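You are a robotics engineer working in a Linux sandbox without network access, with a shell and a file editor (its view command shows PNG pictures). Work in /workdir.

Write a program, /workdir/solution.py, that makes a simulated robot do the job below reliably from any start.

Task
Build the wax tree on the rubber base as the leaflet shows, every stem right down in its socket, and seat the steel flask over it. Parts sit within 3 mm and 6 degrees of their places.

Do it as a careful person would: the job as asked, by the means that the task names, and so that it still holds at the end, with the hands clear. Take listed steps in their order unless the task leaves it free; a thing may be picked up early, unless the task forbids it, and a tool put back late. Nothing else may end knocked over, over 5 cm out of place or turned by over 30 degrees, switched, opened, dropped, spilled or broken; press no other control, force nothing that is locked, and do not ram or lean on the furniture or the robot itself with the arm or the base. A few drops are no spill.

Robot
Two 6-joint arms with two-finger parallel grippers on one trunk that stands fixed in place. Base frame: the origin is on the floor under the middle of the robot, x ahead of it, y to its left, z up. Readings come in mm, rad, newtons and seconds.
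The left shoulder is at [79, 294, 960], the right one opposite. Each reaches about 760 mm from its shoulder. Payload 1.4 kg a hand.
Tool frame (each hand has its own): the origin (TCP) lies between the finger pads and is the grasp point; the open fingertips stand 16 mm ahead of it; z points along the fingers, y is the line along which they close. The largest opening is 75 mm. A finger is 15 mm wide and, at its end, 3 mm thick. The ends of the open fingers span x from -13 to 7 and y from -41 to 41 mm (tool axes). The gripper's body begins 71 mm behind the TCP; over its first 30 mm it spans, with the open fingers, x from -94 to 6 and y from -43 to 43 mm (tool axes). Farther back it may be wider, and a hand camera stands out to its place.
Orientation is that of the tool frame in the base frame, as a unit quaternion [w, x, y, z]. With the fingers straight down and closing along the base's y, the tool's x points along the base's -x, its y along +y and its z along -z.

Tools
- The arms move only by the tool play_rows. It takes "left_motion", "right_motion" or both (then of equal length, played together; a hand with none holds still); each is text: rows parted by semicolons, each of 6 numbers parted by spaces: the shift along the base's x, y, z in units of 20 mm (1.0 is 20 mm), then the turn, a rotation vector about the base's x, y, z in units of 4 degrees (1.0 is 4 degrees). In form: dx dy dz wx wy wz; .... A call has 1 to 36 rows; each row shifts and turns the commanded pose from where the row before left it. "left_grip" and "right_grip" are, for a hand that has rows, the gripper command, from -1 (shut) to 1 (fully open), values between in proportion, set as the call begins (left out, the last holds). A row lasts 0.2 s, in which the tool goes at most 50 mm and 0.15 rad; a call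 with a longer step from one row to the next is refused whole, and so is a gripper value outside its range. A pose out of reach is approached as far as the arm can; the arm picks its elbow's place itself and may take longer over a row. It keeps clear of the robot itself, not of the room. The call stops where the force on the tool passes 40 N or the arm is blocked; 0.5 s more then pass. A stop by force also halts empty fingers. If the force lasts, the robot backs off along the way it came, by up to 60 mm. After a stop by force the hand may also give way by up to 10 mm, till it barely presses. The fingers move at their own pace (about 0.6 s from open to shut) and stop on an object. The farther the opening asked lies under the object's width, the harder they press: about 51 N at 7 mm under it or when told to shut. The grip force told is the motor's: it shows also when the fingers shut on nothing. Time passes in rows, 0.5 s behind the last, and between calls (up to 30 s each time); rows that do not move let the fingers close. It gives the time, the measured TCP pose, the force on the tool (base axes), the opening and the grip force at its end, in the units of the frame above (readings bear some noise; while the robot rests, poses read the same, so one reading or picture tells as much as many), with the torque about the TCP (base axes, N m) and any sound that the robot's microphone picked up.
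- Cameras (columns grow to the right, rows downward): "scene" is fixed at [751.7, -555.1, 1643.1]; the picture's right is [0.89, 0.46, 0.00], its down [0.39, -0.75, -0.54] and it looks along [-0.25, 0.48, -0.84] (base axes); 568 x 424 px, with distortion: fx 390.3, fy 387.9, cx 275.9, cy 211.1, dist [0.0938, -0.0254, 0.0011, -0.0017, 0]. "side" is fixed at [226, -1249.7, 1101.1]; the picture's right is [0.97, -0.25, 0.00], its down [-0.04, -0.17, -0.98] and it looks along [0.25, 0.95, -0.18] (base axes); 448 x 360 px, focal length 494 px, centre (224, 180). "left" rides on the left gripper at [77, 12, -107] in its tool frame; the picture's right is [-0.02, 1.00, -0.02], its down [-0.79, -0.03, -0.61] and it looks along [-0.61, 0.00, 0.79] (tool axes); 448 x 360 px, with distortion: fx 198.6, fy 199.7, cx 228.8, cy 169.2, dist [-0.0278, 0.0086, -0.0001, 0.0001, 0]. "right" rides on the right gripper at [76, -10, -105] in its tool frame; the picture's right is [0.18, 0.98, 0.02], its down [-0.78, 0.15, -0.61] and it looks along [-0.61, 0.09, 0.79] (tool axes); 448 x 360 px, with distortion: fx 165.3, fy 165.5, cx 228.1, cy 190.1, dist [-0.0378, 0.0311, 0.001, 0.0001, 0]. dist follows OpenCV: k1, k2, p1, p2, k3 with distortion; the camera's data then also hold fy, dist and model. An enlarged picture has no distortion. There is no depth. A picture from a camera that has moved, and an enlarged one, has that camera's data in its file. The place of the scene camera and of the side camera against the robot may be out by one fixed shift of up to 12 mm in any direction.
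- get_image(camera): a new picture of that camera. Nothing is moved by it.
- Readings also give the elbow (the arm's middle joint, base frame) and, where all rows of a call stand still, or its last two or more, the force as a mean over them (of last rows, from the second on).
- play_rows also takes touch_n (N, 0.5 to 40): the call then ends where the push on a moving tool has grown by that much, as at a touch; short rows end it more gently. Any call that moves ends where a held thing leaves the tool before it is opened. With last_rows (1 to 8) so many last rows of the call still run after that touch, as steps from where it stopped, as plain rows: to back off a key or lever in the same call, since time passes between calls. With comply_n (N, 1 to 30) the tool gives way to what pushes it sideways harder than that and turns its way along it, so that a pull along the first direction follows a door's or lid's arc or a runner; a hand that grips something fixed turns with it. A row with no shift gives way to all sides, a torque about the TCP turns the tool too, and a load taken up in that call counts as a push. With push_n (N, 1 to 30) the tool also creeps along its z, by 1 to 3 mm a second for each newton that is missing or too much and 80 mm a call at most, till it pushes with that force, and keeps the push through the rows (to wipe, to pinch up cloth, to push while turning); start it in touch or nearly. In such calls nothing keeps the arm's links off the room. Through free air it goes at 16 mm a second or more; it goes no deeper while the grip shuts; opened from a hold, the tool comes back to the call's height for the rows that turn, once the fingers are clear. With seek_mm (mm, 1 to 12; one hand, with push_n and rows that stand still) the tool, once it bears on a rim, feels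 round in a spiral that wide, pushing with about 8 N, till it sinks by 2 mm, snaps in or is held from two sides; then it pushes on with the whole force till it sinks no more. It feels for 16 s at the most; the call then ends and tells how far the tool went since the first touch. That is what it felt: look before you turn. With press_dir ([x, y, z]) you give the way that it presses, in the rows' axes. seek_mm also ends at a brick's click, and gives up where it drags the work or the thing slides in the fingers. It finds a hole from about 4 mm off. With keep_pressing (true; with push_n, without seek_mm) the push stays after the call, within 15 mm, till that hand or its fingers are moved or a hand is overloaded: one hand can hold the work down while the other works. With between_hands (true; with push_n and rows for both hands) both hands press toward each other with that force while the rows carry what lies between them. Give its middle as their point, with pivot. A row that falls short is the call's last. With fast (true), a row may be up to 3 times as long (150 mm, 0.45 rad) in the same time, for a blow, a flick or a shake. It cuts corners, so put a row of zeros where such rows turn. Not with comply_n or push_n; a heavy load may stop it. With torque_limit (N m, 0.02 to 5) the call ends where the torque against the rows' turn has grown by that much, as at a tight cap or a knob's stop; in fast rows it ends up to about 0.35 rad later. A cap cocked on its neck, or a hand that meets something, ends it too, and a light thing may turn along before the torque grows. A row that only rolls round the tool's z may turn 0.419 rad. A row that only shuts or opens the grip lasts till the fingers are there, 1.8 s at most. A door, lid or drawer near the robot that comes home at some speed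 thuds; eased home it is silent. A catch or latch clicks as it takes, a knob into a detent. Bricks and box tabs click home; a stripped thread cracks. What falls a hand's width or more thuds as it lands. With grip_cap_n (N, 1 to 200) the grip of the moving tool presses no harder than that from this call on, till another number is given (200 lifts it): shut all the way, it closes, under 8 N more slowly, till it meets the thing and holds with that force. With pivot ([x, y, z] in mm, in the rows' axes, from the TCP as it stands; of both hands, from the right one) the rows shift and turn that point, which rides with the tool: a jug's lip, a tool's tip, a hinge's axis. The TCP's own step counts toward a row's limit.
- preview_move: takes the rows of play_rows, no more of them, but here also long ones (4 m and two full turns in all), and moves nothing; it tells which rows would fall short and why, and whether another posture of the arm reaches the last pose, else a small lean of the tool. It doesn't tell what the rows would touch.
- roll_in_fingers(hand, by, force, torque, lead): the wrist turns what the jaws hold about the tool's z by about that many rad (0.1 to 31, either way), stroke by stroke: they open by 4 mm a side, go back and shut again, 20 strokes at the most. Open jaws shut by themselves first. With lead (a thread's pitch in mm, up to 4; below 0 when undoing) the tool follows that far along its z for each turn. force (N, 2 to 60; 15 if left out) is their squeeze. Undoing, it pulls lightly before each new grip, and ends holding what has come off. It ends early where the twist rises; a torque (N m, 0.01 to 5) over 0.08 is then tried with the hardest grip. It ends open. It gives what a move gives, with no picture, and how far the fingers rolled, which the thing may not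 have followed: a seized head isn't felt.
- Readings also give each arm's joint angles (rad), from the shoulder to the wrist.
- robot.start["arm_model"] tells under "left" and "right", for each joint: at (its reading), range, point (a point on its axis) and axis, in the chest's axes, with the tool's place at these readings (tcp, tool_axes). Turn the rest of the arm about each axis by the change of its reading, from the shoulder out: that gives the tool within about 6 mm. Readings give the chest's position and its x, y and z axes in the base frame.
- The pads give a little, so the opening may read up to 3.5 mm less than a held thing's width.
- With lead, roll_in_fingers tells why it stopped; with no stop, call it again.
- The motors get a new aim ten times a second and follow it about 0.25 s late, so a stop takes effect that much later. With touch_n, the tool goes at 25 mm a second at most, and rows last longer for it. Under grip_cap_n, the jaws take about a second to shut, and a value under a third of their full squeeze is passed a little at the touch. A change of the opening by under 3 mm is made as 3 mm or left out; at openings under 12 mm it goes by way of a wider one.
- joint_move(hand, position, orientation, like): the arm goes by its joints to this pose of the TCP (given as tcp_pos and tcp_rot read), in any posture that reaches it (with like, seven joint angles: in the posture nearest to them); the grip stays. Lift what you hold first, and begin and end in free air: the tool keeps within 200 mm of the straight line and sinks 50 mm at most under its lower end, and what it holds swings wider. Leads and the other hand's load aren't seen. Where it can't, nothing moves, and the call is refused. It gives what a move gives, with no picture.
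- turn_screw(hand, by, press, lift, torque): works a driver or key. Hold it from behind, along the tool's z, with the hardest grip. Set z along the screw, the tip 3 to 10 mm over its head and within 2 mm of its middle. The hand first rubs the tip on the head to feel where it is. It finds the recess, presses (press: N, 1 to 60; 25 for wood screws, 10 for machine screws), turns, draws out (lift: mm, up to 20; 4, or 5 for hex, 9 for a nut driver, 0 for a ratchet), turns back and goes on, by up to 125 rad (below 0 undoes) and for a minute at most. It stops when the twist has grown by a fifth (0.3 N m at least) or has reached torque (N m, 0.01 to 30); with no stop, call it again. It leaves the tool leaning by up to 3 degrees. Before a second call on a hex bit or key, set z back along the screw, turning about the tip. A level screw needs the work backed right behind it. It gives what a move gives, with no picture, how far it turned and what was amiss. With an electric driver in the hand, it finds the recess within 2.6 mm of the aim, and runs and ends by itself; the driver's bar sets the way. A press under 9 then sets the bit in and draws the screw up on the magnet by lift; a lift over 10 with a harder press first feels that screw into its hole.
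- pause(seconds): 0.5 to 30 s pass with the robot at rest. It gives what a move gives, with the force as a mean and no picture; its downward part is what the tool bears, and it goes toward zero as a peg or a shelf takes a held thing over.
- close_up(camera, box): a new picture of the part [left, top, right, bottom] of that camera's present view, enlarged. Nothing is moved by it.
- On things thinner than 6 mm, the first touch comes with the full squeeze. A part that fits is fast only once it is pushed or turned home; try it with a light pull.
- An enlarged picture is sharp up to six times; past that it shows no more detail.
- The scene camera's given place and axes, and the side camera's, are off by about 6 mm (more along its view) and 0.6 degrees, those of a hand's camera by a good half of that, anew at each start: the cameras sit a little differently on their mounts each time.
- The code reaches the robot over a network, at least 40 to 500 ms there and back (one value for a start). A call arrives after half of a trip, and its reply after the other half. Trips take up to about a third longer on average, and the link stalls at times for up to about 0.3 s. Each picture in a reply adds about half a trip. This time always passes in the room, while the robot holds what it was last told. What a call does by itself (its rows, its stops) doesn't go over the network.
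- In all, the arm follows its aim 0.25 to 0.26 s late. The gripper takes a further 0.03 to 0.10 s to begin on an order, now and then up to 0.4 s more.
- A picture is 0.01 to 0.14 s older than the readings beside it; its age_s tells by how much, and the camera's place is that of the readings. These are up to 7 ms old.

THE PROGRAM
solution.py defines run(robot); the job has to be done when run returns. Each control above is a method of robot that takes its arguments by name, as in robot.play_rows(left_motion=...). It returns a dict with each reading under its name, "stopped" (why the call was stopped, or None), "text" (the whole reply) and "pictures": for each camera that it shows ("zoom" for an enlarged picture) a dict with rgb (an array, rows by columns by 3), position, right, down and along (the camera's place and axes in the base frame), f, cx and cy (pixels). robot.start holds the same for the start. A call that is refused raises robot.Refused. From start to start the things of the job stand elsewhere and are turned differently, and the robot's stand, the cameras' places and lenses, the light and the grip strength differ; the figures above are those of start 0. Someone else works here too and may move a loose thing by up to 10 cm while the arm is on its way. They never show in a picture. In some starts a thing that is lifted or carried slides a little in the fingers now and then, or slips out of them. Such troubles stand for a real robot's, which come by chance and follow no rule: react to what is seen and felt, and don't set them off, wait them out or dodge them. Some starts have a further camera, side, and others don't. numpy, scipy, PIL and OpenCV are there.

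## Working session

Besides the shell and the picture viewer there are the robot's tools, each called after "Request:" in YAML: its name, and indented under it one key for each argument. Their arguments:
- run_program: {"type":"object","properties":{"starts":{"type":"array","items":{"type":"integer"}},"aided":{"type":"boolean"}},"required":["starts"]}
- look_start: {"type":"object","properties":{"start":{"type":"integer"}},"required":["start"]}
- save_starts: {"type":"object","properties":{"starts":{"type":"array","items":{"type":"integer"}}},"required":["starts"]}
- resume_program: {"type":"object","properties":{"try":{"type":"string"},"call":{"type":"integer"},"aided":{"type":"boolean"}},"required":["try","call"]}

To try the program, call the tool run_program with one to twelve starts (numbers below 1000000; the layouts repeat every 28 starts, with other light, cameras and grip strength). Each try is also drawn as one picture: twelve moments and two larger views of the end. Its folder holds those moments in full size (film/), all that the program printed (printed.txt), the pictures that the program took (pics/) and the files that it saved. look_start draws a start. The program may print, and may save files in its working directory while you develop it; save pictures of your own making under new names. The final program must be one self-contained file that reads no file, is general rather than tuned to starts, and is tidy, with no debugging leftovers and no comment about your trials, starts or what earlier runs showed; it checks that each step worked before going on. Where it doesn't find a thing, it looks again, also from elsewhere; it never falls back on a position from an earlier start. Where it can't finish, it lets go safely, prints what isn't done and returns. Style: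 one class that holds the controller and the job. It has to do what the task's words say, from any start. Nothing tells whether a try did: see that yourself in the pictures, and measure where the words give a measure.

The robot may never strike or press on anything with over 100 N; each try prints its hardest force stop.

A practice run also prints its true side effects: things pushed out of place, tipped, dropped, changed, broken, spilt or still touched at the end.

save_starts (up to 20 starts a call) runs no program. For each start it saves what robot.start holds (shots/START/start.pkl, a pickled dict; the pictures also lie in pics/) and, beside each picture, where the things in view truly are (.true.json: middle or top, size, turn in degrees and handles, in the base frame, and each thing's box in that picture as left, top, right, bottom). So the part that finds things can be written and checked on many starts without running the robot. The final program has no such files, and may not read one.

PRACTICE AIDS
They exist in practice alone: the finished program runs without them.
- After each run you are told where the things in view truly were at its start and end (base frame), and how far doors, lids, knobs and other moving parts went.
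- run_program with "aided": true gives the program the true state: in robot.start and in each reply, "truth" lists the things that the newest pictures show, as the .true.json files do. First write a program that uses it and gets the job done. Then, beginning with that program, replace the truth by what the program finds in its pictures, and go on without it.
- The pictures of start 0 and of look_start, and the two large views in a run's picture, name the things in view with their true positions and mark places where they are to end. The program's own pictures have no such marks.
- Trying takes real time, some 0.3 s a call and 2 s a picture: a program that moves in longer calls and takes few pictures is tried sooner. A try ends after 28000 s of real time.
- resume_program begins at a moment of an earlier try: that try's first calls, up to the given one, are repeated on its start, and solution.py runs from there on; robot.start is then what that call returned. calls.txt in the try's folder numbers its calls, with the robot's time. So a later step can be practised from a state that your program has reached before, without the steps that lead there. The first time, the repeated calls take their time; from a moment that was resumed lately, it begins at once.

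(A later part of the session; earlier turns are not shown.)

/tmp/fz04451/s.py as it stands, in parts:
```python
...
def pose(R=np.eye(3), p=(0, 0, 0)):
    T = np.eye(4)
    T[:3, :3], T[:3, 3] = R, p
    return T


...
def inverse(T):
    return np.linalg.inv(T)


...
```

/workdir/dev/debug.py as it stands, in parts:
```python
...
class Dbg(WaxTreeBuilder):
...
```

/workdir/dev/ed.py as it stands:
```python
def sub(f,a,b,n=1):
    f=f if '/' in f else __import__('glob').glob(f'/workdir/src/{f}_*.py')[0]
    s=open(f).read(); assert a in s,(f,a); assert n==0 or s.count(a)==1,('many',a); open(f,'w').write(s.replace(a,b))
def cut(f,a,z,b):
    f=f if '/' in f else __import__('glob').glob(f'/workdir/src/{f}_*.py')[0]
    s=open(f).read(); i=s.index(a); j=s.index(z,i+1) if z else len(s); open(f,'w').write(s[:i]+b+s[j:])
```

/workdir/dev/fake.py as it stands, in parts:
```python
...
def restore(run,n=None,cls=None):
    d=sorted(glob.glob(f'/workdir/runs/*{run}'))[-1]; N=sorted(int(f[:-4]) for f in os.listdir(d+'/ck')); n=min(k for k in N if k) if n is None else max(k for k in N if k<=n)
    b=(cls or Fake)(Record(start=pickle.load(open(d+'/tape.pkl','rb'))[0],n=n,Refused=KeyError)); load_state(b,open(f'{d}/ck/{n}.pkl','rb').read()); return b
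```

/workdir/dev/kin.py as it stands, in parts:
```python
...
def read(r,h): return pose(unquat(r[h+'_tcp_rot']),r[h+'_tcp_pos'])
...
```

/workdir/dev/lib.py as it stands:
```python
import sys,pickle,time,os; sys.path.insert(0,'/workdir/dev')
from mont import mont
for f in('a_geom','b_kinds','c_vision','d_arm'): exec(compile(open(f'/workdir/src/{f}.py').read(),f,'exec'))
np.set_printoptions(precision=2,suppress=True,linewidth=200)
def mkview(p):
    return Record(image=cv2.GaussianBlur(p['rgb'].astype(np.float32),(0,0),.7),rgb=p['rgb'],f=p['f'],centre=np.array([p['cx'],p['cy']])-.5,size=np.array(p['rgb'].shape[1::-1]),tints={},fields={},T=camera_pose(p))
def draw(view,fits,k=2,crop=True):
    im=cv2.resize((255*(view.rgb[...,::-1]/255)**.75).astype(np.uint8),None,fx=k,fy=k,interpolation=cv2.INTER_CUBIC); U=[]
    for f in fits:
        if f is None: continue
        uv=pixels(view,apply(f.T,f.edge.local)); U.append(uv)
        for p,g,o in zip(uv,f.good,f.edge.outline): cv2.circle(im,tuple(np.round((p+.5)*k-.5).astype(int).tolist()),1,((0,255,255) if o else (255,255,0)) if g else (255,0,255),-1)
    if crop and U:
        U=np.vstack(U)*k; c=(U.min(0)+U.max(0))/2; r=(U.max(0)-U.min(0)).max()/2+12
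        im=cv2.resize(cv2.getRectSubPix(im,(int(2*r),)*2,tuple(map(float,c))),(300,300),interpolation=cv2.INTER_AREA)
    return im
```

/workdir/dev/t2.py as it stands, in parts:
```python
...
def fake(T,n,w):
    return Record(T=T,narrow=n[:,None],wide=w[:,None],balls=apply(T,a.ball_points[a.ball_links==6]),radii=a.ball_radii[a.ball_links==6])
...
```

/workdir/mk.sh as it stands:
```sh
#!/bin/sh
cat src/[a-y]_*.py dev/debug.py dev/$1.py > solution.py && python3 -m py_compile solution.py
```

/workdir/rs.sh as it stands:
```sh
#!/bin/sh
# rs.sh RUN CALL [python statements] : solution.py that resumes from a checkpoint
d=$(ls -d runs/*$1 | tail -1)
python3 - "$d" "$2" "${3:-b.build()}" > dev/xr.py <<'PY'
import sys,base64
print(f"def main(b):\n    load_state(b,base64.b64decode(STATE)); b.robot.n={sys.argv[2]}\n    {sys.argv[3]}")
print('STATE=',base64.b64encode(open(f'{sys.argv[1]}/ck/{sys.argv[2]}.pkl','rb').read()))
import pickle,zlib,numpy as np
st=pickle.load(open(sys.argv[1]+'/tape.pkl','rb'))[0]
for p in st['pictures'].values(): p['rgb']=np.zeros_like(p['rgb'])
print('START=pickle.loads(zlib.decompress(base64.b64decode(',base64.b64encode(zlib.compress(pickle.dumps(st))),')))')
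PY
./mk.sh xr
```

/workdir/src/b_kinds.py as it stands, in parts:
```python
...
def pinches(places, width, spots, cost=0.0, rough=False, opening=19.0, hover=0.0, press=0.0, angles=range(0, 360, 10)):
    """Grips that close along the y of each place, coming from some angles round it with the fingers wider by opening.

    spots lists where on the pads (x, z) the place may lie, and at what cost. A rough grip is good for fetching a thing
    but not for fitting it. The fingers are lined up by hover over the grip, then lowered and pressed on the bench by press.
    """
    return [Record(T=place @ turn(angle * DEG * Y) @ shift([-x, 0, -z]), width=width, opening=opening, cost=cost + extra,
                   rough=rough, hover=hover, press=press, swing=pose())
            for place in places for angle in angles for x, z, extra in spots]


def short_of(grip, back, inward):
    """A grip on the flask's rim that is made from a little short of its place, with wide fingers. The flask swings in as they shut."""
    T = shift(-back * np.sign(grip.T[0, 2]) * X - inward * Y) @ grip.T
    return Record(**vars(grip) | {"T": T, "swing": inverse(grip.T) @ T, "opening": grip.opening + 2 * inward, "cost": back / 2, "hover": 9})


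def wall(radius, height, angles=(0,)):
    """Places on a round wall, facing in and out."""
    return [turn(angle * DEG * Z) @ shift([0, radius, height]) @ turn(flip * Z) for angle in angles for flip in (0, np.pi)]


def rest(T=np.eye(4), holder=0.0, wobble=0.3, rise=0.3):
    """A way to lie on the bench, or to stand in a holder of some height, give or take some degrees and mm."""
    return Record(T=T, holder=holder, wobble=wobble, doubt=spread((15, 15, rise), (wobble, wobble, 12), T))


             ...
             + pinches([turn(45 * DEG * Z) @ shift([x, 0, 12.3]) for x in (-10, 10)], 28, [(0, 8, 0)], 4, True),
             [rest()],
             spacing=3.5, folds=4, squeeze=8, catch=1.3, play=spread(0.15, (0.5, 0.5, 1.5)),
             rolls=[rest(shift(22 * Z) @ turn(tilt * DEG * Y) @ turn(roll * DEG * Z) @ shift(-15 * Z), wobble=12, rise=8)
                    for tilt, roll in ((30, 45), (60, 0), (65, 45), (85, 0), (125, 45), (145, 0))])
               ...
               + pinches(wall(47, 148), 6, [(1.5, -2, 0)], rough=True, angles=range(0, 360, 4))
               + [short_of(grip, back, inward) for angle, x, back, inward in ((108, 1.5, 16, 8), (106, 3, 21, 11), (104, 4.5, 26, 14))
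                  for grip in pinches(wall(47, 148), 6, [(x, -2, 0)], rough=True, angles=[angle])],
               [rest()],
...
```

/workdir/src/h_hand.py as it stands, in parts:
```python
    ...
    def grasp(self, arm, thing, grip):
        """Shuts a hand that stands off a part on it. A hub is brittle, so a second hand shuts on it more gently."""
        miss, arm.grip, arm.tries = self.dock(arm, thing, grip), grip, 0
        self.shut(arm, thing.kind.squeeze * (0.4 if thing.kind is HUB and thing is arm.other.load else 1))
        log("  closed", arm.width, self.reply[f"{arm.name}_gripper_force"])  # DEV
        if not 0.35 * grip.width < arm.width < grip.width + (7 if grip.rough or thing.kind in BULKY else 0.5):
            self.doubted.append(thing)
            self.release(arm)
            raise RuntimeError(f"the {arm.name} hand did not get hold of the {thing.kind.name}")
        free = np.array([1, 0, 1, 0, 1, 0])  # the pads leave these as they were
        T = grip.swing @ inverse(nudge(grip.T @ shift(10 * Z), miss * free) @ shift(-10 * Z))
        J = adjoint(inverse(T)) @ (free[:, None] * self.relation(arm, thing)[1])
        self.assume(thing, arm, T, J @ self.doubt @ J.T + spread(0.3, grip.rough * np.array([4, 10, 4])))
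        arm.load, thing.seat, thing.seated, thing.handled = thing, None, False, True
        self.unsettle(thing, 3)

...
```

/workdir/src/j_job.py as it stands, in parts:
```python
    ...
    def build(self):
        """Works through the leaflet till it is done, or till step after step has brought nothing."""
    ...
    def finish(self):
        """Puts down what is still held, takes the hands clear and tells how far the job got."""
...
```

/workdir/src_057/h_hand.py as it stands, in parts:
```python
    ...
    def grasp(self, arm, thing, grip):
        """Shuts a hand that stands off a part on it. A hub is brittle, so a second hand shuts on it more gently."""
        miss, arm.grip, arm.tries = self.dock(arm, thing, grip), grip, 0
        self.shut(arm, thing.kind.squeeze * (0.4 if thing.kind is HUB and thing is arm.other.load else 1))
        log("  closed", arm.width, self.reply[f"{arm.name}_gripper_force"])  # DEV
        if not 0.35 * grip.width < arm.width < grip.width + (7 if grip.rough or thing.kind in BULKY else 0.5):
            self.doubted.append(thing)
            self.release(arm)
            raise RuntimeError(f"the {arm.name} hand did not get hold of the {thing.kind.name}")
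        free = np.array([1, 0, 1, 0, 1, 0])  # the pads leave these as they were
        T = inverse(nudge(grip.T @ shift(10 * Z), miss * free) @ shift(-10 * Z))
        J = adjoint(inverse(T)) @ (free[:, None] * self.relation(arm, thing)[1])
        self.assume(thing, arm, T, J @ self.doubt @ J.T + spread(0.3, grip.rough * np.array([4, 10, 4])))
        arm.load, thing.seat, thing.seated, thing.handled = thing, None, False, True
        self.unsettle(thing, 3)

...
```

Request:
resume_program:
  try: "060_start119"
  call: 168

```text
start 119: the program ran to its end; ended at 366 s after 128 calls; force stops 0; side effects: none; picture: runs/061_start119/film.png
truly, at the start (base frame, mm): rubber sprue base middle [690.0, 5.0, 758.0], turned -71.0 degrees; square wax sprue middle [524.0, -101.0, 816.0], turned -179.0 degrees; wax sprue hub middle [410.0, 182.0, 764.0], turned -142.0 degrees; signet ring pattern middle [537.0, 245.0, 751.0], turned 153.0 degrees; signet ring pattern middle [552.0, 106.0, 751.0], turned -132.0 degrees; signet ring pattern middle [717.0, 228.0, 751.0], turned 2.0 degrees; signet ring pattern middle [380.0, 11.0, 751.0], turned 150.0 degrees; wax sprue hub middle [493.0, -4.0, 764.0], turned -19.0 degrees; wide band pattern middle [641.0, 362.0, 772.0], turned 55.0 degrees; wide band pattern middle [682.0, 226.0, 772.0], turned 180.0 degrees; wide band pattern middle [689.0, 314.0, 772.0], turned -93.0 degrees; wide band pattern middle [630.0, 230.0, 772.0], turned 101.0 degrees; wax sprue hub middle [531.0, -163.0, 764.0], turned 92.0 degrees; solitaire pattern middle [693.0, 357.0, 773.0], turned 36.0 degrees; solitaire pattern middle [634.0, 274.0, 773.0], turned 69.0 degrees; solitaire pattern middle [685.0, 270.0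, 773.0], turned 38.0 degrees
truly, at the end (base frame, mm): rubber sprue base middle [690.0, 5.0, 758.0], turned -71.0 degrees; square wax sprue middle [524.0, -101.0, 816.0], turned -179.0 degrees; wax sprue hub middle [410.0, 182.0, 764.0], turned -142.0 degrees; signet ring pattern middle [537.0, 245.0, 751.0], turned 153.0 degrees; signet ring pattern middle [552.0, 106.0, 751.0], turned -132.0 degrees; signet ring pattern middle [717.0, 228.0, 751.0], turned 2.0 degrees; signet ring pattern middle [380.0, 11.0, 751.0], turned 150.0 degrees; wax sprue hub middle [493.0, -4.0, 764.0], turned -19.0 degrees; wide band pattern middle [641.0, 362.0, 772.0], turned 55.0 degrees; wide band pattern middle [682.0, 226.0, 772.0], turned 180.0 degrees; wide band pattern middle [689.0, 314.0, 772.0], turned -93.0 degrees; wide band pattern middle [630.0, 230.0, 772.0], turned 101.0 degrees; wax sprue hub middle [531.0, -163.0, 764.0], turned 92.0 degrees; solitaire pattern middle [693.0, 357.0, 773.0], turned 36.0 degrees; solitaire pattern middle [634.0, 274.0, 773.0], turned 69.0 degrees; solitaire pattern middle [685.0, 270.0, 773.0], turned 38.0 degrees
Not done (True). Not in place: flask, sprue, hub, hub, hub, signet ring, wide band, solitaire, signet ring, wide band, solitaire, signet ring, wide band, solitaire, signet ring, wide band, solitaire.
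seated 0 calls 296 time 162 wait 150 peak 282 MB
```

```bash
cd /workdir && cat lg.sh tr.sh; ./lg.sh 061_start119 | cut -c1-150 | head -70
```

```text
#!/bin/sh
# lg.sh RUN [from to] : log without measurement lines (or with, in a call range)
d=$(ls -d runs/*$1 | tail -1)
if [ -z "$2" ]; then grep -v '^    ' $d/log.txt; else awk -v a=$2 -v b=$3 'match($0,/\[[0-9]+\]/){n=substr($0,RSTART+1,RLENGTH-2)+0} n>=a&&n<=b' $d/log.txt; fi | sed 's/  */ /g; s/\[ /[/g; s/\.\([] ]\)/\1/g' | cut -c1-170
#!/bin/sh
for d in runs/$1_start*; do echo "== ${d#runs/}"; grep -v "^    " $d/log.txt | grep "TROUBLE\|MISTAKE\|INSPECT\|ASIDE\|DRAW\|Error\|missing \['\|unsure \['" | sed 's/  */ /g; s/TROUBLE //; s/the //g' | cut -c1-${2:-90} | tr '\n' ';'; echo; done
costs [18] [18 19 19 19]
PICK flask [824 -222 822] right 6 [-1 -0 -0.2 141.8 -33 59 ] pitch 14
 dock [173] 0 [-0.2 0.5 -35.7] [0 -0 0] F [0 -1 1]
 dock [176] 9.0 [8.9 -0.4 0.1] [0 1 -0] F [0 -0 1]
 dock [179] 9.0 [2.6 0.4 -0.1] [-0 1 0] F [-0 -0 1]
 dock [182] 0 [-0.2 -0.1 -1.3] [-0 1 0] F [-0 -0 1]
 closed 0.0 39.0
TROUBLE 186 the right hand did not get hold of the flask
SEARCH flask
 bearings left False 0
costs [20] [20 20 20 21]
PICK flask [826 -234 821] right 6 [-1 -0 -0.2 141.8 33 59 ] pitch 14
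 dock [193] 0 [-6 -1.8 -34 ] [-1 -0 -0] F [0 0 1]
 dock [196] 9.0 [7.8 -3.6 1 ] [-0 1 0] F [-3 0 2]
 dock [199] 9.0 [4.5 -1.4 0.8] [-0 1 -0] F [-2 0 2]
 dock [202] 0 [-1.4 -0.3 -0.2] [-0 0 -0] F [1 -0 0]
 closed 0.0 39.9
TROUBLE 206 the right hand did not get hold of the flask
SEARCH flask
 bearings left 1 1
 bearings right False 0
 bearings scene 5 5
costs [24] [24 25 24 25]
PICK flask [828 -217 823] right 6 [-1 -0 -0.2 141.8 -33 59 ] pitch 14
 dock [232] 0 [-0.4 2.4 -34.6] [-0 0 -0] F [2 1 0]
 dock [235] 9.0 [2.4 -4.5 -0.5] [0 0 0] F [1 -0 -0]
 dock [238] 9.0 [3.2 -0.3 -0.2] [0 0 0] F [-4 -1 0]
 dock [241] 0 [-3.3 -0.1 -1.3] [0 1 0] F [-0 0 2]
 closed 0.0 35.6
TROUBLE 245 the right hand did not get hold of the flask
SEARCH flask
 bearings left False 0
costs [1000] [1000 1000 1000 1000]
INSPECT flask
 bearings right 3 3
TROUBLE 258 no hand could take the flask
costs [1000] [1000 1000 1000 1000]
INSPECT flask
 bearings right 3 3
TROUBLE 264 no hand could take the flask
costs [1000] [1000 1000 1000 1000]
INSPECT flask
 bearings right 5 5
TROUBLE 273 no hand could take the flask
costs [1000] [1000 1000 1000 1000]
INSPECT flask
 bearings right 3 3
TROUBLE 284 no hand could take the flask
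costs [1000] [1000 1000 1000 1000]
INSPECT flask
 bearings right 1 1
TROUBLE 289 no hand could take the flask
```

```bash
cd /workdir && export OMP_NUM_THREADS=1 OPENBLAS_NUM_THREADS=1 && python3 - <<'E'
exec(open('/workdir/dev/ed.py').read())
cut('b','def short_of(','def wall(','')
sub('b',''', cost=cost + extra,
                   rough=rough, hover=hover, press=press, swing=pose())''',''', cost=cost + extra,
                   rough=rough, hover=hover, press=press)''')
cut('b','''
               + [short_of(grip''','''
               [rest()],
               spacing=10''',',')
sub('h','T = grip.swing @ inverse(nudge','T = inverse(nudge')
E
diff src/b_kinds.py src_057/b_kinds.py; ls runs/060_start47/ck | sort -n | tr '\n' ' '; ./tr.sh 060 60 | grep -A1 "start47\|start12$" | cut -c1-900
```

```text
22,23c22
<     return [Record(T=place @ turn(angle * DEG * Y) @ shift([-x, 0, -z]), width=width, opening=opening, cost=cost + extra,
<                    rough=rough, hover=hover, press=press)
---
>     return [Record(T=place @ turn(angle * DEG * Y) @ shift([-x, 0, -z]), width=width, opening=opening, cost=cost + extra, rough=rough, hover=hover, press=press)
95,96d93
<         side, skewness = inverse(grip.T)[:2, 2]
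<         grip.cost += (side < 0) * (6 + 50 * abs(skewness))  # under the fingers' sloping edge, the stem may be squeezed out
137,139c134
<                pinches(wall(49, 140), 2, [(-1, 5, 0)]) + pinches(wall(47.7, 142), 4, [(2, 2, 5)])
<                + pinches(wall(47, 148), 6, [(1.5, -2, 0)], rough=True, angles=range(0, 360, 4)),
<                [rest()],
---
>                pinches(wall(49, 140), 2, [(-1, 5, 0)]) + pinches(wall(47.7, 142), 4, [(2, 2, 5)]) + pinches(wall(47, 148), 6, [(1.5, -2, 0)], rough=True, angles=range(0, 360, 4)), [rest()],
0.pkl 134.pkl 136.pkl 149.pkl 164.pkl 183.pkl 211.pkl 219.pkl 241.pkl 274.pkl 291.pkl 312.pkl 334.pkl 342.pkl 361.pkl 385.pkl 404.pkl 412.pkl 437.pkl 457.pkl 478.pkl 492.pkl 521.pkl 541.pkl 568.pkl 576.pkl 598.pkl 615.pkl 636.pkl 653.pkl 682.pkl 688.pkl 713.pkl 733.pkl 751.pkl 779.pkl 787.pkl 802.pkl 826.pkl 845.pkl 866.pkl 890.pkl 917.pkl 935.pkl 956.pkl 966.pkl 989.pkl 1012.pkl 1032.pkl 1041.pkl 1068.pkl 1086.pkl 1111.pkl 1120.pkl 1125.pkl 1139.pkl 1147.pkl 1157.pkl 1162.pkl 1168.pkl 1177.pkl 1182.pkl 1188.pkl 1198.pkl 1204.pkl 1209.pkl 1218.pkl 1233.pkl 1241.pkl 1250.pkl 1261.pkl == 060_start12
INSPECT signet ring;[377] no hand could take signet ring;DRAW signet ring [ 766. -154. 751.] right 0.0 [ -0.1 -0.5 -0;DRAW signet ring [ 761. -157. 751.] right 0.0 [-0.5 0.5 -0.7;DRAW signet ring [ 742. -172. 750.] right 0.0 [ 0.3 -0.5 -0.;[480] signet ring is not where it was;[535] signet ring is not where it was;[641] right arm was stopped: stopped in row 1 (right hand): ;INSPECT signet ring;[770] no hand could take signet ring;DRAW signet ring [787. 157. 750.] left 0.0 [-0.8 -0.2 0.6 3.;[784] signet ring is not where it was;INSPECT signet ring;[793] no hand could take signet ring;DRAW signet ring [802. 161. 749.] left 0.0 [-0.8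 -0.2 0.6 2.;[826] signet ring is not where it was;INSPECT signet ring;[836] no hand could take signet ring;DRAW signet ring [807. 153. 749.] left 0.0 [-0.8 -0.2 0.6 2.;[860] signet ring did not follow fingers;INSPECT signet ring;[871] no hand could take signet 
--
== 060_start47
MISTAKE sprue [ 713. -186. 820.] False;[219] hub is not where it was;INSPECT signet ring;[342] no hand could take signet ring;DRAW signet ring [756. 65. 751.] left 0.0 [ -0. 0.6 0.8 3.7 ;DRAW signet ring [744. 76. 751.] left 0.0 [ 0.3 -0.6 0.8 3.7;DRAW signet ring [728. 69. 751.] left 0.0 [ -0.1 0.6 0.8 9.8;[404] signet ring did not follow fingers;INSPECT signet ring;[412] no hand could take signet ring;DRAW signet ring [719. 72. 751.] left 0.0 [ 0.2 0.7 0.7 9.8 ;DRAW signet ring [727. 89. 751.] left 0.0 [ -0.4 0.4 0.8 9.6;DRAW signet ring [708. 84. 751.] left 0.0 [-0.5 0.5 0.7 15.8;[492] signet ring is not where it was;INSPECT signet ring;[576] no hand could take signet ring;DRAW signet ring [675. 73. 751.] left 0.0 [-0.8 0.4 0.5 14.5;INSPECT signet ring;[688] no hand could take signet ring;DRAW signet ring [702. 229. 751.] left 0.0 [ 0.2 0.9 0.4 4.6;INSPECT wide band;[966] no hand coul
```

```bash
cd /workdir && export OMP_NUM_THREADS=1 OPENBLAS_NUM_THREADS=1 && cat dev/fake.py; cat dev/fuzz.py
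```

```text
# offline builder with ideal perception, from surveyed states
exec(open('/workdir/dev/lib.py').read())
import glob,traceback
def log(*a):
    if VERB: print(*a,flush=True)
VERB=0
exec(compile(''.join(open(f).read() for f in sorted(glob.glob('/workdir/src/[e-y]_*.py'))),'cls','exec'))
def thaw(d,cls=WaxTreeBuilder):
    S,W=pickle.load(open(d+'/state.pkl','rb')); st=pickle.load(open(d+'/tape.pkl','rb'))[0]
    b=cls(Record(start=st,n=0,Refused=KeyError)); b.doubt=S['doubt']
    for f,s in zip(b.frames,S['frames']):
        for k,v in s.items(): setattr(f,k,(None if v is None else b.frames[v]) if k=='parent' else f.kind.rests[1 if f.kind is SPRUE else v] if k=='rest' else v if v.ndim else v.item())
    for a in b.arms: b.refresh(a)
    b.surveyed=True
    for t in b.things: t.sure, t.witness = t.found, np.zeros(3)
    for name,rgb,f,c,T,_ in W:
        cam=Record(parent=b.bench,T=T,slot=slice(0,6),motion=np.eye(6))
        b.chart(Record(image=cv2.GaussianBlur(cv2.resize(rgb,None,fx=2,fy=2).astype(np.float32),(0,0),.7),f=f,centre=c,size=2*np.array(rgb.shape[1::-1]),camera=cam))
    return b
def mapim(b):
    im=cv2.applyColorMap((255*np.sqrt(b.clutter/360)).astype(np.uint8),cv2.COLORMAP_JET); im[b.bare>0]=140; im[b.bare>1]=210; im=cv2.resize(im,None,fx=2,fy=2,interpolation=0)
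    for t in b.known():
        i,j=cells(b.surface(t)); im[2*i,2*j]={'red':(0,0,255),'green':(0,120,0)}.get(t.kind.colour,(0,0,0))
    return im[::-1,::-1][20:,40:-40].copy()
class Fake(WaxTreeBuilder):
    reply={'left_gripper_force':0,'right_gripper_force':0}; closing=0
    def play(s,arm,aims,**k):
        s.robot.n+=1; s.rows=getattr(s,'rows',0)+len(aims); arm.errors*=0; arm.trim=np.zeros(6); arm.read=np.array(arm.goal); s.refresh(arm)
        if leeway(arm,arm.goal)<-.03: log('LIMIT',arm.name,arm.goal)
        g=k.get(arm.name+'_grip')
        if g is not None: arm.width=(g+1)*37.5 if g>-1 else s.closing
    def look(s,cam,things): s.robot.n+=1; return np.ones(len(things),bool)
    def watch(s,arm,things): return s.look(0,things)
    def grasp(s,arm,thing,grip): s.closing=grip.width; super().grasp(arm,thing,grip)
    def check_turn(s,t): pass
    def scan(s,c): pass
    def get_bearings(s,c,n): pass
    def draw(s,t,arm,hook,pull):
        s.search=lambda k:0; super().draw(t,arm,hook,pull); del s.search; t.found=t.sure=True; t.T=t.T@turn(.8*Z) if t.rest.holder else shift(pull)@t.T
    def is_stuck(s,a): return False
    def read_hole(s,c): return True
    def find_in_hand(s,a): return True
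    def checkpoint(s):
        if s.failures>6: raise KeyError('gave up')
    def note_arrival(s,*a): pass
    def note_fit(s,*a): pass
    def slide(s,arm,T,pace=4): super().slide(arm,T,pace)
_d=open('/workdir/dev/debug.py').read(); exec(_d[_d.index('import io, zlib'):_d.index('LOG = open')])
def restore(run,n=None,cls=None):
    d=sorted(glob.glob(f'/workdir/runs/*{run}'))[-1]; N=sorted(int(f[:-4]) for f in os.listdir(d+'/ck')); n=min(k for k in N if k) if n is None else max(k for k in N if k<=n)
    b=(cls or Fake)(Record(start=pickle.load(open(d+'/tape.pkl','rb'))[0],n=n,Refused=KeyError)); load_state(b,open(f'{d}/ck/{n}.pkl','rb').read()); return b
# fuzz.py BATCH seed seconds: dev build on a kinematic stub with random sightings/stops; reports crashes and lines never run
import sys,os,glob,pickle,cv2,re,numpy as np,collections
sys.path.insert(0,'/workdir/dev'); from crop import picmap
os.makedirs(f'/tmp/fz{sys.argv[2]}',exist_ok=True); os.chdir(f'/tmp/fz{sys.argv[2]}')
SRC=''.join(open(f).read() for f in sorted(glob.glob('/workdir/src/[a-y]_*.py'))+['/workdir/dev/debug.py']); open('s.py','w').write(SRC); exec(compile(SRC,'s.py','exec'))
R=np.random.default_rng(int(sys.argv[2])); MAXFAIL=99; HIT=set(); M=sys.monitoring; M.use_tool_id(1,'c'); M.register_callback(1,M.events.LINE,lambda c,l:(HIT.add(l) if c.co_filename=='s.py' else 0,M.DISABLE)[1]); M.set_events(1,M.events.LINE)
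class Done(Exception): pass
class Refused(Exception): pass
class Stub:
    Refused=Refused; n=0
    def reply(s,stop=None):
        s.n+=1; r={'stopped':stop}
        for a in b.arms: r|={f'{a.name}_tcp_pos':a.sent[:3,3],f'{a.name}_tcp_rot':np.roll(Rotation.from_matrix(a.sent[:3,:3]).as_quat(),1),f'{a.name}_gripper_width':a.width,f'{a.name}_gripper_force':0,f'{a.name}_ft_force':R.normal(0,2,3),f'{a.name}_joint angles':0}
        return r
    def play_rows(s,**k):
        for a in b.arms:
            g=k.get(a.name+'_grip')
            if g is not None: a.width=(g+1)*37.5 if 'grip_cap_n' not in k else a.grip.width*(R.random()>P)
        return s.reply('force' if R.random()<P/6 else None)
    def pause(s,**k): return s.reply()
    joint_move=pause
    def close_up(s,**k):
        s.n+=1; n=R.choice(list(PICS)); return {'pictures':{'zoom':TAPE[n-1][2]['pictures']['zoom']|{'rgb':cv2.imread(PICS[n])[...,::-1].copy()}}}
class F(Dbg):
    def track(s,v,t): t.proof=0; return True if R.random()>P else super().track(v,t)
    def read_hole(s,c): return R.random()>P or super().read_hole(c)
    def checkpoint(s):
        s.steps_left-=1
        if s.steps_left<0: raise Done
t0=time.time(); errs=collections.Counter(); n=0
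while time.time()-t0<float(sys.argv[3]):
    D=R.choice(glob.glob(f'/workdir/runs/{sys.argv[1]}_start*')); ST,TAPE=pickle.load(open(D+'/tape.pkl','rb')); PICS={k:v for k,v in picmap(D).items() if TAPE[k-1][0]=='close_up'}; Stub.start=ST
    b=F(Stub()); ck=R.choice(os.listdir(D+'/ck')); load_state(b,open(f'{D}/ck/{ck}','rb').read()); b.steps_left=5; P=R.choice([.03,.2,.6]); n+=1
    try:
        try: b.build()
        except Done: pass
        with contextlib.redirect_stdout(None): b.finish()
    except Exception: errs[''.join(traceback.format_exc().splitlines(True)[-4:])]+=1
print(n,'episodes'); [print(c,e) for e,c in errs.items()]
L=SRC.split('\n'); a,z=[next(i for i,l in enumerate(L) if l.startswith(s)) for s in ('class WaxTree','def run(')]
pickle.dump({i+1:L[i].strip()[:70] for i in range(a,z) if i+1 not in HIT and re.match(r' {8,}(self\.|return|raise|[a-z_., ]+ [+]?= |if |for )',L[i])},open(f'/tmp/miss{sys.argv[2]}.pkl','wb'))
```

```bash
cd /workdir && export OMP_NUM_THREADS=1 OPENBLAS_NUM_THREADS=1 && cat > /tmp/k.py <<'E'
exec(open('/workdir/dev/fake.py').read())
import sys
VERB=1
class F(Fake):
    k=0
    def checkpoint(s):
        s.k+=1
        if s.k>int(sys.argv[3]): raise KeyError('end')
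b=restore(sys.argv[1],int(sys.argv[2]),F); print('failures',b.failures)
try: b.build()
except KeyError as e: print(e)
E
(timeout 300 python3 /tmp/k.py 060_start47 1157 7 2>&1 | grep -v "dock\|fit \[" | cut -c1-150 > /tmp/o1.txt) & timeout 300 python3 /tmp/k.py 060_start12 913 7 2>&1 | grep -v "dock\|fit \[" | cut -c1-150; wait; echo; cat /tmp/o1.txt
```

```text
failures 10
costs [1000.] [1000.]
RAKE [786.37 143.55   0.  ] [-115.7  -137.89    0.  ]
costs [45.] [45.]
PICK flask [ 613. -425.  820.] right 6 [ -0.7  -0.   -0.7 104.3  47.  104.5] pitch 46
  closed 6 0.1
  in hand [ 0.  0.  0. -0. -0. -0.]
  direct inf passing inf relay 19.0
SET flask [585.   -75.   744.49] right
costs [1000.] [1000.]
DRAW signet ring [786. 144. 748.] left 0.0 [-0.9 -0.2  0.4  2.7  2.5 17.8] pitch 33 [-21. -21.   0.]
  pressed [-3.   0.6 -6.7] [-3. -0.  0.]
  pressed [-3.1  0.7 -6.5] [-3. -0.  0.]
TROUBLE [948] the signet ring did not follow the fingers
TROUBLE [948] a signet ring was missing
TROUBLE [948] a signet ring was missing
TROUBLE [951] a signet ring was missing
TROUBLE [951] a signet ring was missing
'end'

failures 4
costs [1000.] [1000.]
CLEAR flask
costs [6.] [6. 6. 6. 6.]
PICK flask [ 606. -379.  822.] right 2 [ -0.6   0.   -0.8  89.  -49.  112.2] pitch 50
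  closed 2 5.0
  in hand [ 0.  0. -0.  0.  0. -0.]
  direct 1.2 passing inf relay inf
SET flask [ 530.   -150.    747.21] right
costs [8.] [8.]
PICK hub [ 657. -326.  764.] right 16.1 [-0.6  0.  -0.8 20.   0.  31.6] pitch 50
  closed 16.1 5.0
  in hand [ 0.  0.  0.  0. -0.  0.]
  direct 5.6 passing inf relay inf
INSERT hub right [-0.  0.  1.]
costs [5. 5. 5. 5.] [5. 5. 5. 9.]
PICK solitaire [569. 118. 773.] left 6.7 [-0.5  0.  -0.9  5.   0.  14. ] pitch 64
  closed 6.7 0.0
  in hand [ 0.  0.  0.  0. -0.  0.]
  direct 2.3 passing inf relay inf
INSERT solitaire left [0.28 0.51 0.82]
costs [5. 5. 5.] [5. 5. 9.]
PICK solitaire [605. 242. 774.] left 6.7 [-0.8  0.  -0.6 10.   0.  11. ] pitch 40
  closed 6.7 0.0
  in hand [-0.  0.  0.  0.  0.  0.]
'end'
```

```bash
cd /workdir && ./rs.sh 060_start12 913 "n0=sum(t.seated for t in b.things); ck=b.checkpoint
    def c():
        ck()
        if sum(t.seated for t in b.things)>n0: raise KeyError('done')
    b.checkpoint=c
    try: b.build()
    finally: b.finish()"
```

```text
(no output)
```

Request:
resume_program:
  try: "060_start12"
  call: 913

```text
start 12: the program ran to its end; ended at 1391 s after 6 calls; force stops 1, the hardest at 40 N; side effects: none; picture: runs/062_start12/film.png
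truly, at the start (base frame, mm): rubber sprue base middle [507.0, -103.0, 759.0], turned 35.0 degrees; square wax sprue middle [647.0, -180.0, 816.0], turned 160.0 degrees; wax sprue hub middle [556.0, -283.0, 765.0], turned 125.0 degrees; signet ring pattern middle [774.0, -168.0, 751.0], turned -70.0 degrees; signet ring pattern middle [630.0, -85.0, 751.0], turned 79.0 degrees; signet ring pattern middle [477.0, 0.0, 767.0], turned -79.0 degrees; signet ring pattern middle [800.0, 141.0, 751.0], turned 153.0 degrees; wax sprue hub middle [513.0, -405.0, 765.0], turned -87.0 degrees; wide band pattern middle [603.0, 162.0, 772.0], turned -155.0 degrees; wide band pattern middle [581.0, 124.0, 772.0], turned 28.0 degrees; wide band pattern middle [648.0, 137.0, 772.0], turned -87.0 degrees; wide band pattern middle [605.0, 60.0, 772.0], turned -35.0 degrees; wax sprue hub middle [417.0, -236.0, 765.0], turned -29.0 degrees; solitaire pattern middle [560.0, 86.0, 773.0], turned -96.0 degrees; solitaire pattern middle [627.0, 99.0, 773.0], turned -153.0 degrees; solitaire pattern middle [538.0, 47.0, 773.0], turned 105.0 degrees
truly, at the end (base frame, mm): rubber sprue base middle [460.0, -92.0, 759.0], turned 67.0 degrees; square wax sprue middle [460.0, -92.0, 814.0], turned 158.0 degrees; wax sprue hub middle [556.0, -283.0, 765.0], turned 125.0 degrees; signet ring pattern middle [481.0, -100.0, 791.0], turned 158.0 degrees; signet ring pattern middle [468.0, -71.0, 791.0], turned -112.0 degrees; signet ring pattern middle [439.0, -84.0, 791.0], turned 158.0 degrees; signet ring pattern middle [798.0, 130.0, 751.0], turned 150.0 degrees; wax sprue hub middle [513.0, -405.0, 765.0], turned -87.0 degrees; wide band pattern middle [603.0, 162.0, 772.0], turned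 -155.0 degrees; wide band pattern middle [581.0, 124.0, 772.0], turned 28.0 degrees; wide band pattern middle [648.0, 137.0, 772.0], turned -87.0 degrees; wide band pattern middle [605.0, 60.0, 772.0], turned -35.0 degrees; wax sprue hub middle [460.0, -92.0, 787.0], turned -22.0 degrees; solitaire pattern middle [560.0, 86.0, 773.0], turned -96.0 degrees; solitaire pattern middle [627.0, 99.0, 773.0], turned -153.0 degrees; solitaire pattern middle [538.0, 47.0, 773.0], turned 105.0 degrees
Not done (no hand could take the signet ring). Not in place: flask, hub, hub, wide band, solitaire, wide band, solitaire, wide band, solitaire, signet ring, wide band, solitaire.
AttributeError: Can't get local object 'main.<locals>.c'
seated 5 calls 919 time 7 wait 6 peak 204 MB
```

```bash
cd /workdir && cat >> dev/debug.py <<'E'
def until(b, more=1):
    n0 = sum(t.seated for t in b.things); ck = Dbg.checkpoint
    def c(s):
        ck(s)
        if sum(t.seated for t in s.things) >= n0+more: raise KeyError('done')
    Dbg.checkpoint = c
    try: b.build()
    finally: b.finish()
E
./rs.sh 060_start12 913 "until(b)"
```

```text
(no output)
```

Request:
resume_program:
  try: "060_start12"
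  call: 913

```text
start 12: the program ran to its end; ended at 2705 s after 750 calls; force stops 1, the hardest at 40 N; side effects: none; picture: runs/063_start12/film.png
truly, at the start (base frame, mm): rubber sprue base middle [507.0, -103.0, 759.0], turned 35.0 degrees; square wax sprue middle [647.0, -180.0, 816.0], turned 160.0 degrees; wax sprue hub middle [556.0, -283.0, 765.0], turned 125.0 degrees; signet ring pattern middle [774.0, -168.0, 751.0], turned -70.0 degrees; signet ring pattern middle [630.0, -85.0, 751.0], turned 79.0 degrees; signet ring pattern middle [477.0, 0.0, 767.0], turned -79.0 degrees; signet ring pattern middle [800.0, 141.0, 751.0], turned 153.0 degrees; wax sprue hub middle [513.0, -405.0, 765.0], turned -87.0 degrees; wide band pattern middle [603.0, 162.0, 772.0], turned -155.0 degrees; wide band pattern middle [581.0, 124.0, 772.0], turned 28.0 degrees; wide band pattern middle [648.0, 137.0, 772.0], turned -87.0 degrees; wide band pattern middle [605.0, 60.0, 772.0], turned -35.0 degrees; wax sprue hub middle [417.0, -236.0, 765.0], turned -29.0 degrees; solitaire pattern middle [560.0, 86.0, 773.0], turned -96.0 degrees; solitaire pattern middle [627.0, 99.0, 773.0], turned -153.0 degrees; solitaire pattern middle [538.0, 47.0, 773.0], turned 105.0 degrees
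truly, at the end (base frame, mm): rubber sprue base middle [453.0, -94.0, 759.0], turned 66.0 degrees; square wax sprue middle [453.0, -93.0, 814.0], turned 157.0 degrees; wax sprue hub middle [556.0, -283.0, 765.0], turned 125.0 degrees; signet ring pattern middle [475.0, -102.0, 791.0], turned 157.0 degrees; signet ring pattern middle [462.0, -73.0, 791.0], turned -113.0 degrees; signet ring pattern middle [433.0, -85.0, 791.0], turned 157.0 degrees; signet ring pattern middle [813.0, 150.0, 751.0], turned -165.0 degrees; wax sprue hub middle [513.0, -405.0, 765.0], turned -87.0 degrees; wide band pattern middle [594.0, 158.0, 772.0], turned -155.0 degrees; wide band pattern middle [572.0, 119.0, 772.0], turned 27.0 degrees; wide band pattern middle [639.0, 132.0, 772.0], turned -88.0 degrees; wide band pattern middle [595.0, 55.0, 772.0], turned -36.0 degrees; wax sprue hub middle [454.0, -94.0, 787.0], turned -23.0 degrees; solitaire pattern middle [550.0, 81.0, 773.0], turned -97.0 degrees; solitaire pattern middle [617.0, 93.0, 773.0], turned -153.0 degrees; solitaire pattern middle [528.0, 43.0, 773.0], turned 105.0 degrees
Not done (no headway). Not in place: flask, hub, hub, wide band, solitaire, wide band, solitaire, wide band, solitaire, signet ring, wide band, solitaire.
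seated 5 calls 1663 time 1244 wait 1140 peak 263 MB
```

```bash
cd /workdir; ./lg.sh 063_start12 | grep -v "bearings\|dock" | cut -c1-130 | head -90
```

```text
 ck [913]
costs [1000] [1000]
RAKE [786.37 143.55 0 ] [-115.7 -137.89 0 ]
costs [45] [45]
PICK flask [613 -425 820] right 6 [-0.7 -0 -0.7 104.3 47 104.5] pitch 46
 closed 3.6 57.8
 in hand [4.5 -1.4 -4.1 0.1 2.9 -0.1]
 ck [926]
 direct inf passing inf relay 19.1
SET flask [585 -75 744.61] right
 ck [941]
costs [1000] [1000]
DRAW signet ring [788 143 749] left 0.0 [-0.9 -0.2 0.4 2.5 -0.3 25.6] pitch 33 [-15 -26 0]
 turn 3.52 0 3.52 1.51
 pressed [-0.1 -2.2 1 ] [2 -1 2]
 pressed [-3.6 -2.5 -1.7] [6 -0 -1]
SEARCH signet ring
TROUBLE [962] the signet ring did not follow the fingers
 ck [962]
costs [1000] [1000]
INSPECT signet ring
TROUBLE [971] no hand could take the signet ring
 ck [971]
costs [1000] [1000]
INSPECT signet ring
TROUBLE [980] no hand could take the signet ring
 ck [980]
costs [1000] [1000]
DRAW signet ring [793 139 749] left 0.0 [-0.9 -0.2 0.4 2.5 -0.3 25.6] pitch 32 [-32 32 0]
 turn 3.49 0 3.49 1.44
 pressed [1 -3.5 1 ] [-2 -0 3]
 pressed [-6.9 -9.9 -5.4] [3 -2 -1]
SEARCH signet ring
 ck [1011]
costs [23] [23]
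PICK signet ring [779 151 757] left 3.0 [1 0 0.3 20.8 0 16.2] pitch 33
 turn 3.43 0 3.43 1.32
TROUBLE [1034] the left arm does not reach that far
 ck [1034]
costs [30] [30]
PICK signet ring [787 157 755] left 3.0 [1 0 -0 21.4 -0 11 ] pitch 28
 turn 3.64 0 3.64 1.31
TROUBLE [1044] the signet ring is not where it was
 ck [1044]
SEARCH signet ring
costs [1000] [1000]
INSPECT signet ring
TROUBLE [1067] no hand could take the signet ring
 ck [1067]
costs [1000] [1000]
RAKE [809.49 156.96 0 ] [-107.25 -89.99 0 ]
costs [44] [44]
PICK flask [591 -77 819] left 6 [-0.8 0 -0.6 118.1 47 89.1] pitch 38
 closed 4.0 57.7
 in hand [1.3 -0.1 -0.3 -1.7 1.6 -1 ]
 ck [1083]
 direct inf passing inf relay 55.6
SET flask [585 -75 744.34] left
 ck [1097]
costs [1000] [1000]
RAKE [809.19 156.84 0 ] [-107.25 -89.99 0 ]
costs [42] [42]
PICK flask [584 -77 819] left 6 [-0.7 0 -0.7 111.5 -47 97 ] pitch 42
 closed 4.4 57.9
 in hand [10.8 2.7 -1 -5.3 3.9 -4.1]
 ck [1110]
 direct inf passing inf relay 55.0
SET flask [585 -75 744.18] left
 ck [1123]
costs [1000] [1000]
RAKE [808.81 156.76 0 ] [-107.25 -89.99 0 ]
costs [46] [46]
PICK flask [583 -70 820] right 6 [-0.8 -0 -0.6 118.1 -47 89.1] pitch 38
 closed 3.6 57.9
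 in hand [4.5 1.8 -3.6 1.7 1.3 -0.2]
 ck [1137]
 direct inf passing inf relay 53.5
SET flask [470 -225 745.09] right
 ck [1151]
costs [1000] [1000]
RAKE [808.77 156.66 0 ] [-107.25 -89.99 0 ]
costs [46] [46]
PICK flask [476 -221 820] right 6 [-0.6 0 -0.8 96.6 47 111.4] pitch 50
 closed 3.6 58.0
 in hand [3.8 -1.6 -2.7 -0.4 1.2 -0.4]
 ck [1165]
 direct inf passing inf relay 54.9
SET flask [410 -210 745.05] right
 ck [1178]
costs [1000] [1000]
```

```bash
cd /workdir && ls shots | wc -l; ls shots/0; python3 - <<'E'
import json,glob,numpy as np,collections
rows=[]
for d in sorted(glob.glob('shots/*'),key=lambda s:int(s.split('/')[1])):
    T={}
    for f in glob.glob(d+'/pics/*.true.json'):
        J=json.load(open(f)); J=J if isinstance(J,list) else J.get('things',J)
        for t in J:
            m=t.get('middle') or t.get('top')
            if m: T[(t['name'],round(m[0]),round(m[1]))]=m
    D=collections.defaultdict(float)
    for (n,_,_),m in T.items():
        D[n]=max(D[n],np.hypot(m[0]-60,abs(m[1])-300))
    rows.append((int(d.split('/')[1]),D))
for n in ('signet ring pattern','wide band pattern','solitaire pattern','wax sprue hub','rubber sprue base','square wax sprue',[k for k in rows[0][1] if 'flask' in k][0]):
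    print(n,[(s,round(D[n])) for s,D in sorted(rows,key=lambda r:-r[1][n])[:9]])
E
```

```text
80
pics
start.pklTraceback (most recent call last):
  File "<stdin>", line 14, in <module>
IndexError: list index out of range
```

```bash
cd /workdir && ls shots | sort -n | tr '\n' ' '; python3 - <<'E'
import json,glob,numpy as np,collections,re
rows={}
for d in sorted(glob.glob('shots/*'),key=lambda s:int(s.split('/')[1])):
    D=rows.setdefault(int(d.split('/')[1]),collections.defaultdict(float))
    for f in glob.glob(d+'/pics/*.true.json'):
        J=json.load(open(f)); J=J if isinstance(J,list) else J.get('things',J)
        for t in J:
            m=t.get('middle') or t.get('top')
            if m: D[t['name']]=max(D[t['name']],np.hypot(m[0]-60,abs(m[1])-300))
print()
for n in rows[0]:
    print(n,[(s,round(D[n])) for s,D in sorted(rows.items(),key=lambda r:-r[1][n])[:9]])
E
```

```text
0 1 2 3 4 5 6 7 8 9 10 11 12 13 14 15 16 17 18 19 20 21 22 23 24 25 26 27 28 29 30 31 32 33 34 35 36 37 38 39 40 41 42 43 44 45 46 47 48 49 50 51 52 53 54 55 56 58 68 73 74 80 81 96 101 102 108 109 124 152 1000 2001 30002 40003 123456 500004 600005 700006 800007 900008 
```

```bash
cd /workdir && ls shots/0/pics; find shots/0 -name '*true*' | head -1 | xargs head -c 400
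```

```text
000_left.json
000_left.png
000_left.true.json
000_right.json
000_right.png
000_right.true.json
000_scene.json
000_scene.png
000_scene.true.json
000_side.json
000_side.png
000_side.true.json
{"time_s": 0.0, "things": [{"name": "rubber sprue base", "centre": [625.0, -48.0, 752.0], "size": [112.0, 112.0, 22.0], "yaw": -106.0, "tilt": 0, "foot_top_z": [741.0, 763.0], "box": [234, 217, 277, 236]}, {"name": "square wax sprue", "centre": [709.0, -141.0, 809.0], "size": [10.0, 10.0, 121.0], "yaw": 93.0, "tilt": 0, "foot_top_z": [749.0, 870.0], "box": [297, 186, 303, 227]}, {"name": "wax spru
```

```bash
cd /workdir && cat > dev/reach.py <<'E'
import json,glob,numpy as np,collections,re
rows={}
for d in sorted(glob.glob('/workdir/shots/*'),key=lambda s:int(s.split('/')[-1])):
    D=rows.setdefault(int(d.split('/')[-1]),collections.defaultdict(float))
    for f in glob.glob(d+'/pics/*.true.json'):
        for t in json.load(open(f))['things']:
            m=t['centre']; D[t['name']]=max(D[t['name']],np.hypot(m[0]-60,abs(m[1])-300))
for n in list(rows[0]):
    print(n,[(s,round(D[n])) for s,D in sorted(rows.items(),key=lambda r:-r[1][n])[:12]])
E
python3 dev/reach.py
```

```text
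rubber sprue base [(24, 702), (0, 619), (28, 584), (25, 575), (152, 567), (17, 561), (73, 561), (7, 542), (35, 542), (47, 538), (22, 527), (50, 527)]
square wax sprue [(152, 722), (24, 700), (25, 678), (5, 674), (33, 674), (0, 668), (47, 660), (31, 654), (28, 622), (3, 613), (12, 599), (37, 594)]
wax sprue hub [(25, 730), (152, 725), (10, 686), (38, 686), (33, 676), (5, 676), (2, 660), (30, 660), (58, 660), (0, 642), (32, 630), (123456, 600)]
signet ring pattern [(152, 766), (12, 757), (47, 728), (31, 689), (18, 680), (46, 680), (74, 680), (102, 680), (17, 675), (73, 675), (37, 664), (2, 657)]
wide band pattern [(12, 610), (24, 592), (32, 586), (8, 562), (36, 562), (500004, 562), (27, 550), (17, 549), (73, 549), (13, 547), (41, 547), (2001, 547)]
solitaire pattern [(12, 602), (32, 587), (24, 571), (17, 566), (73, 566), (53, 551), (81, 551), (109, 551), (8, 547), (36, 547), (500004, 547), (47, 541)]
```

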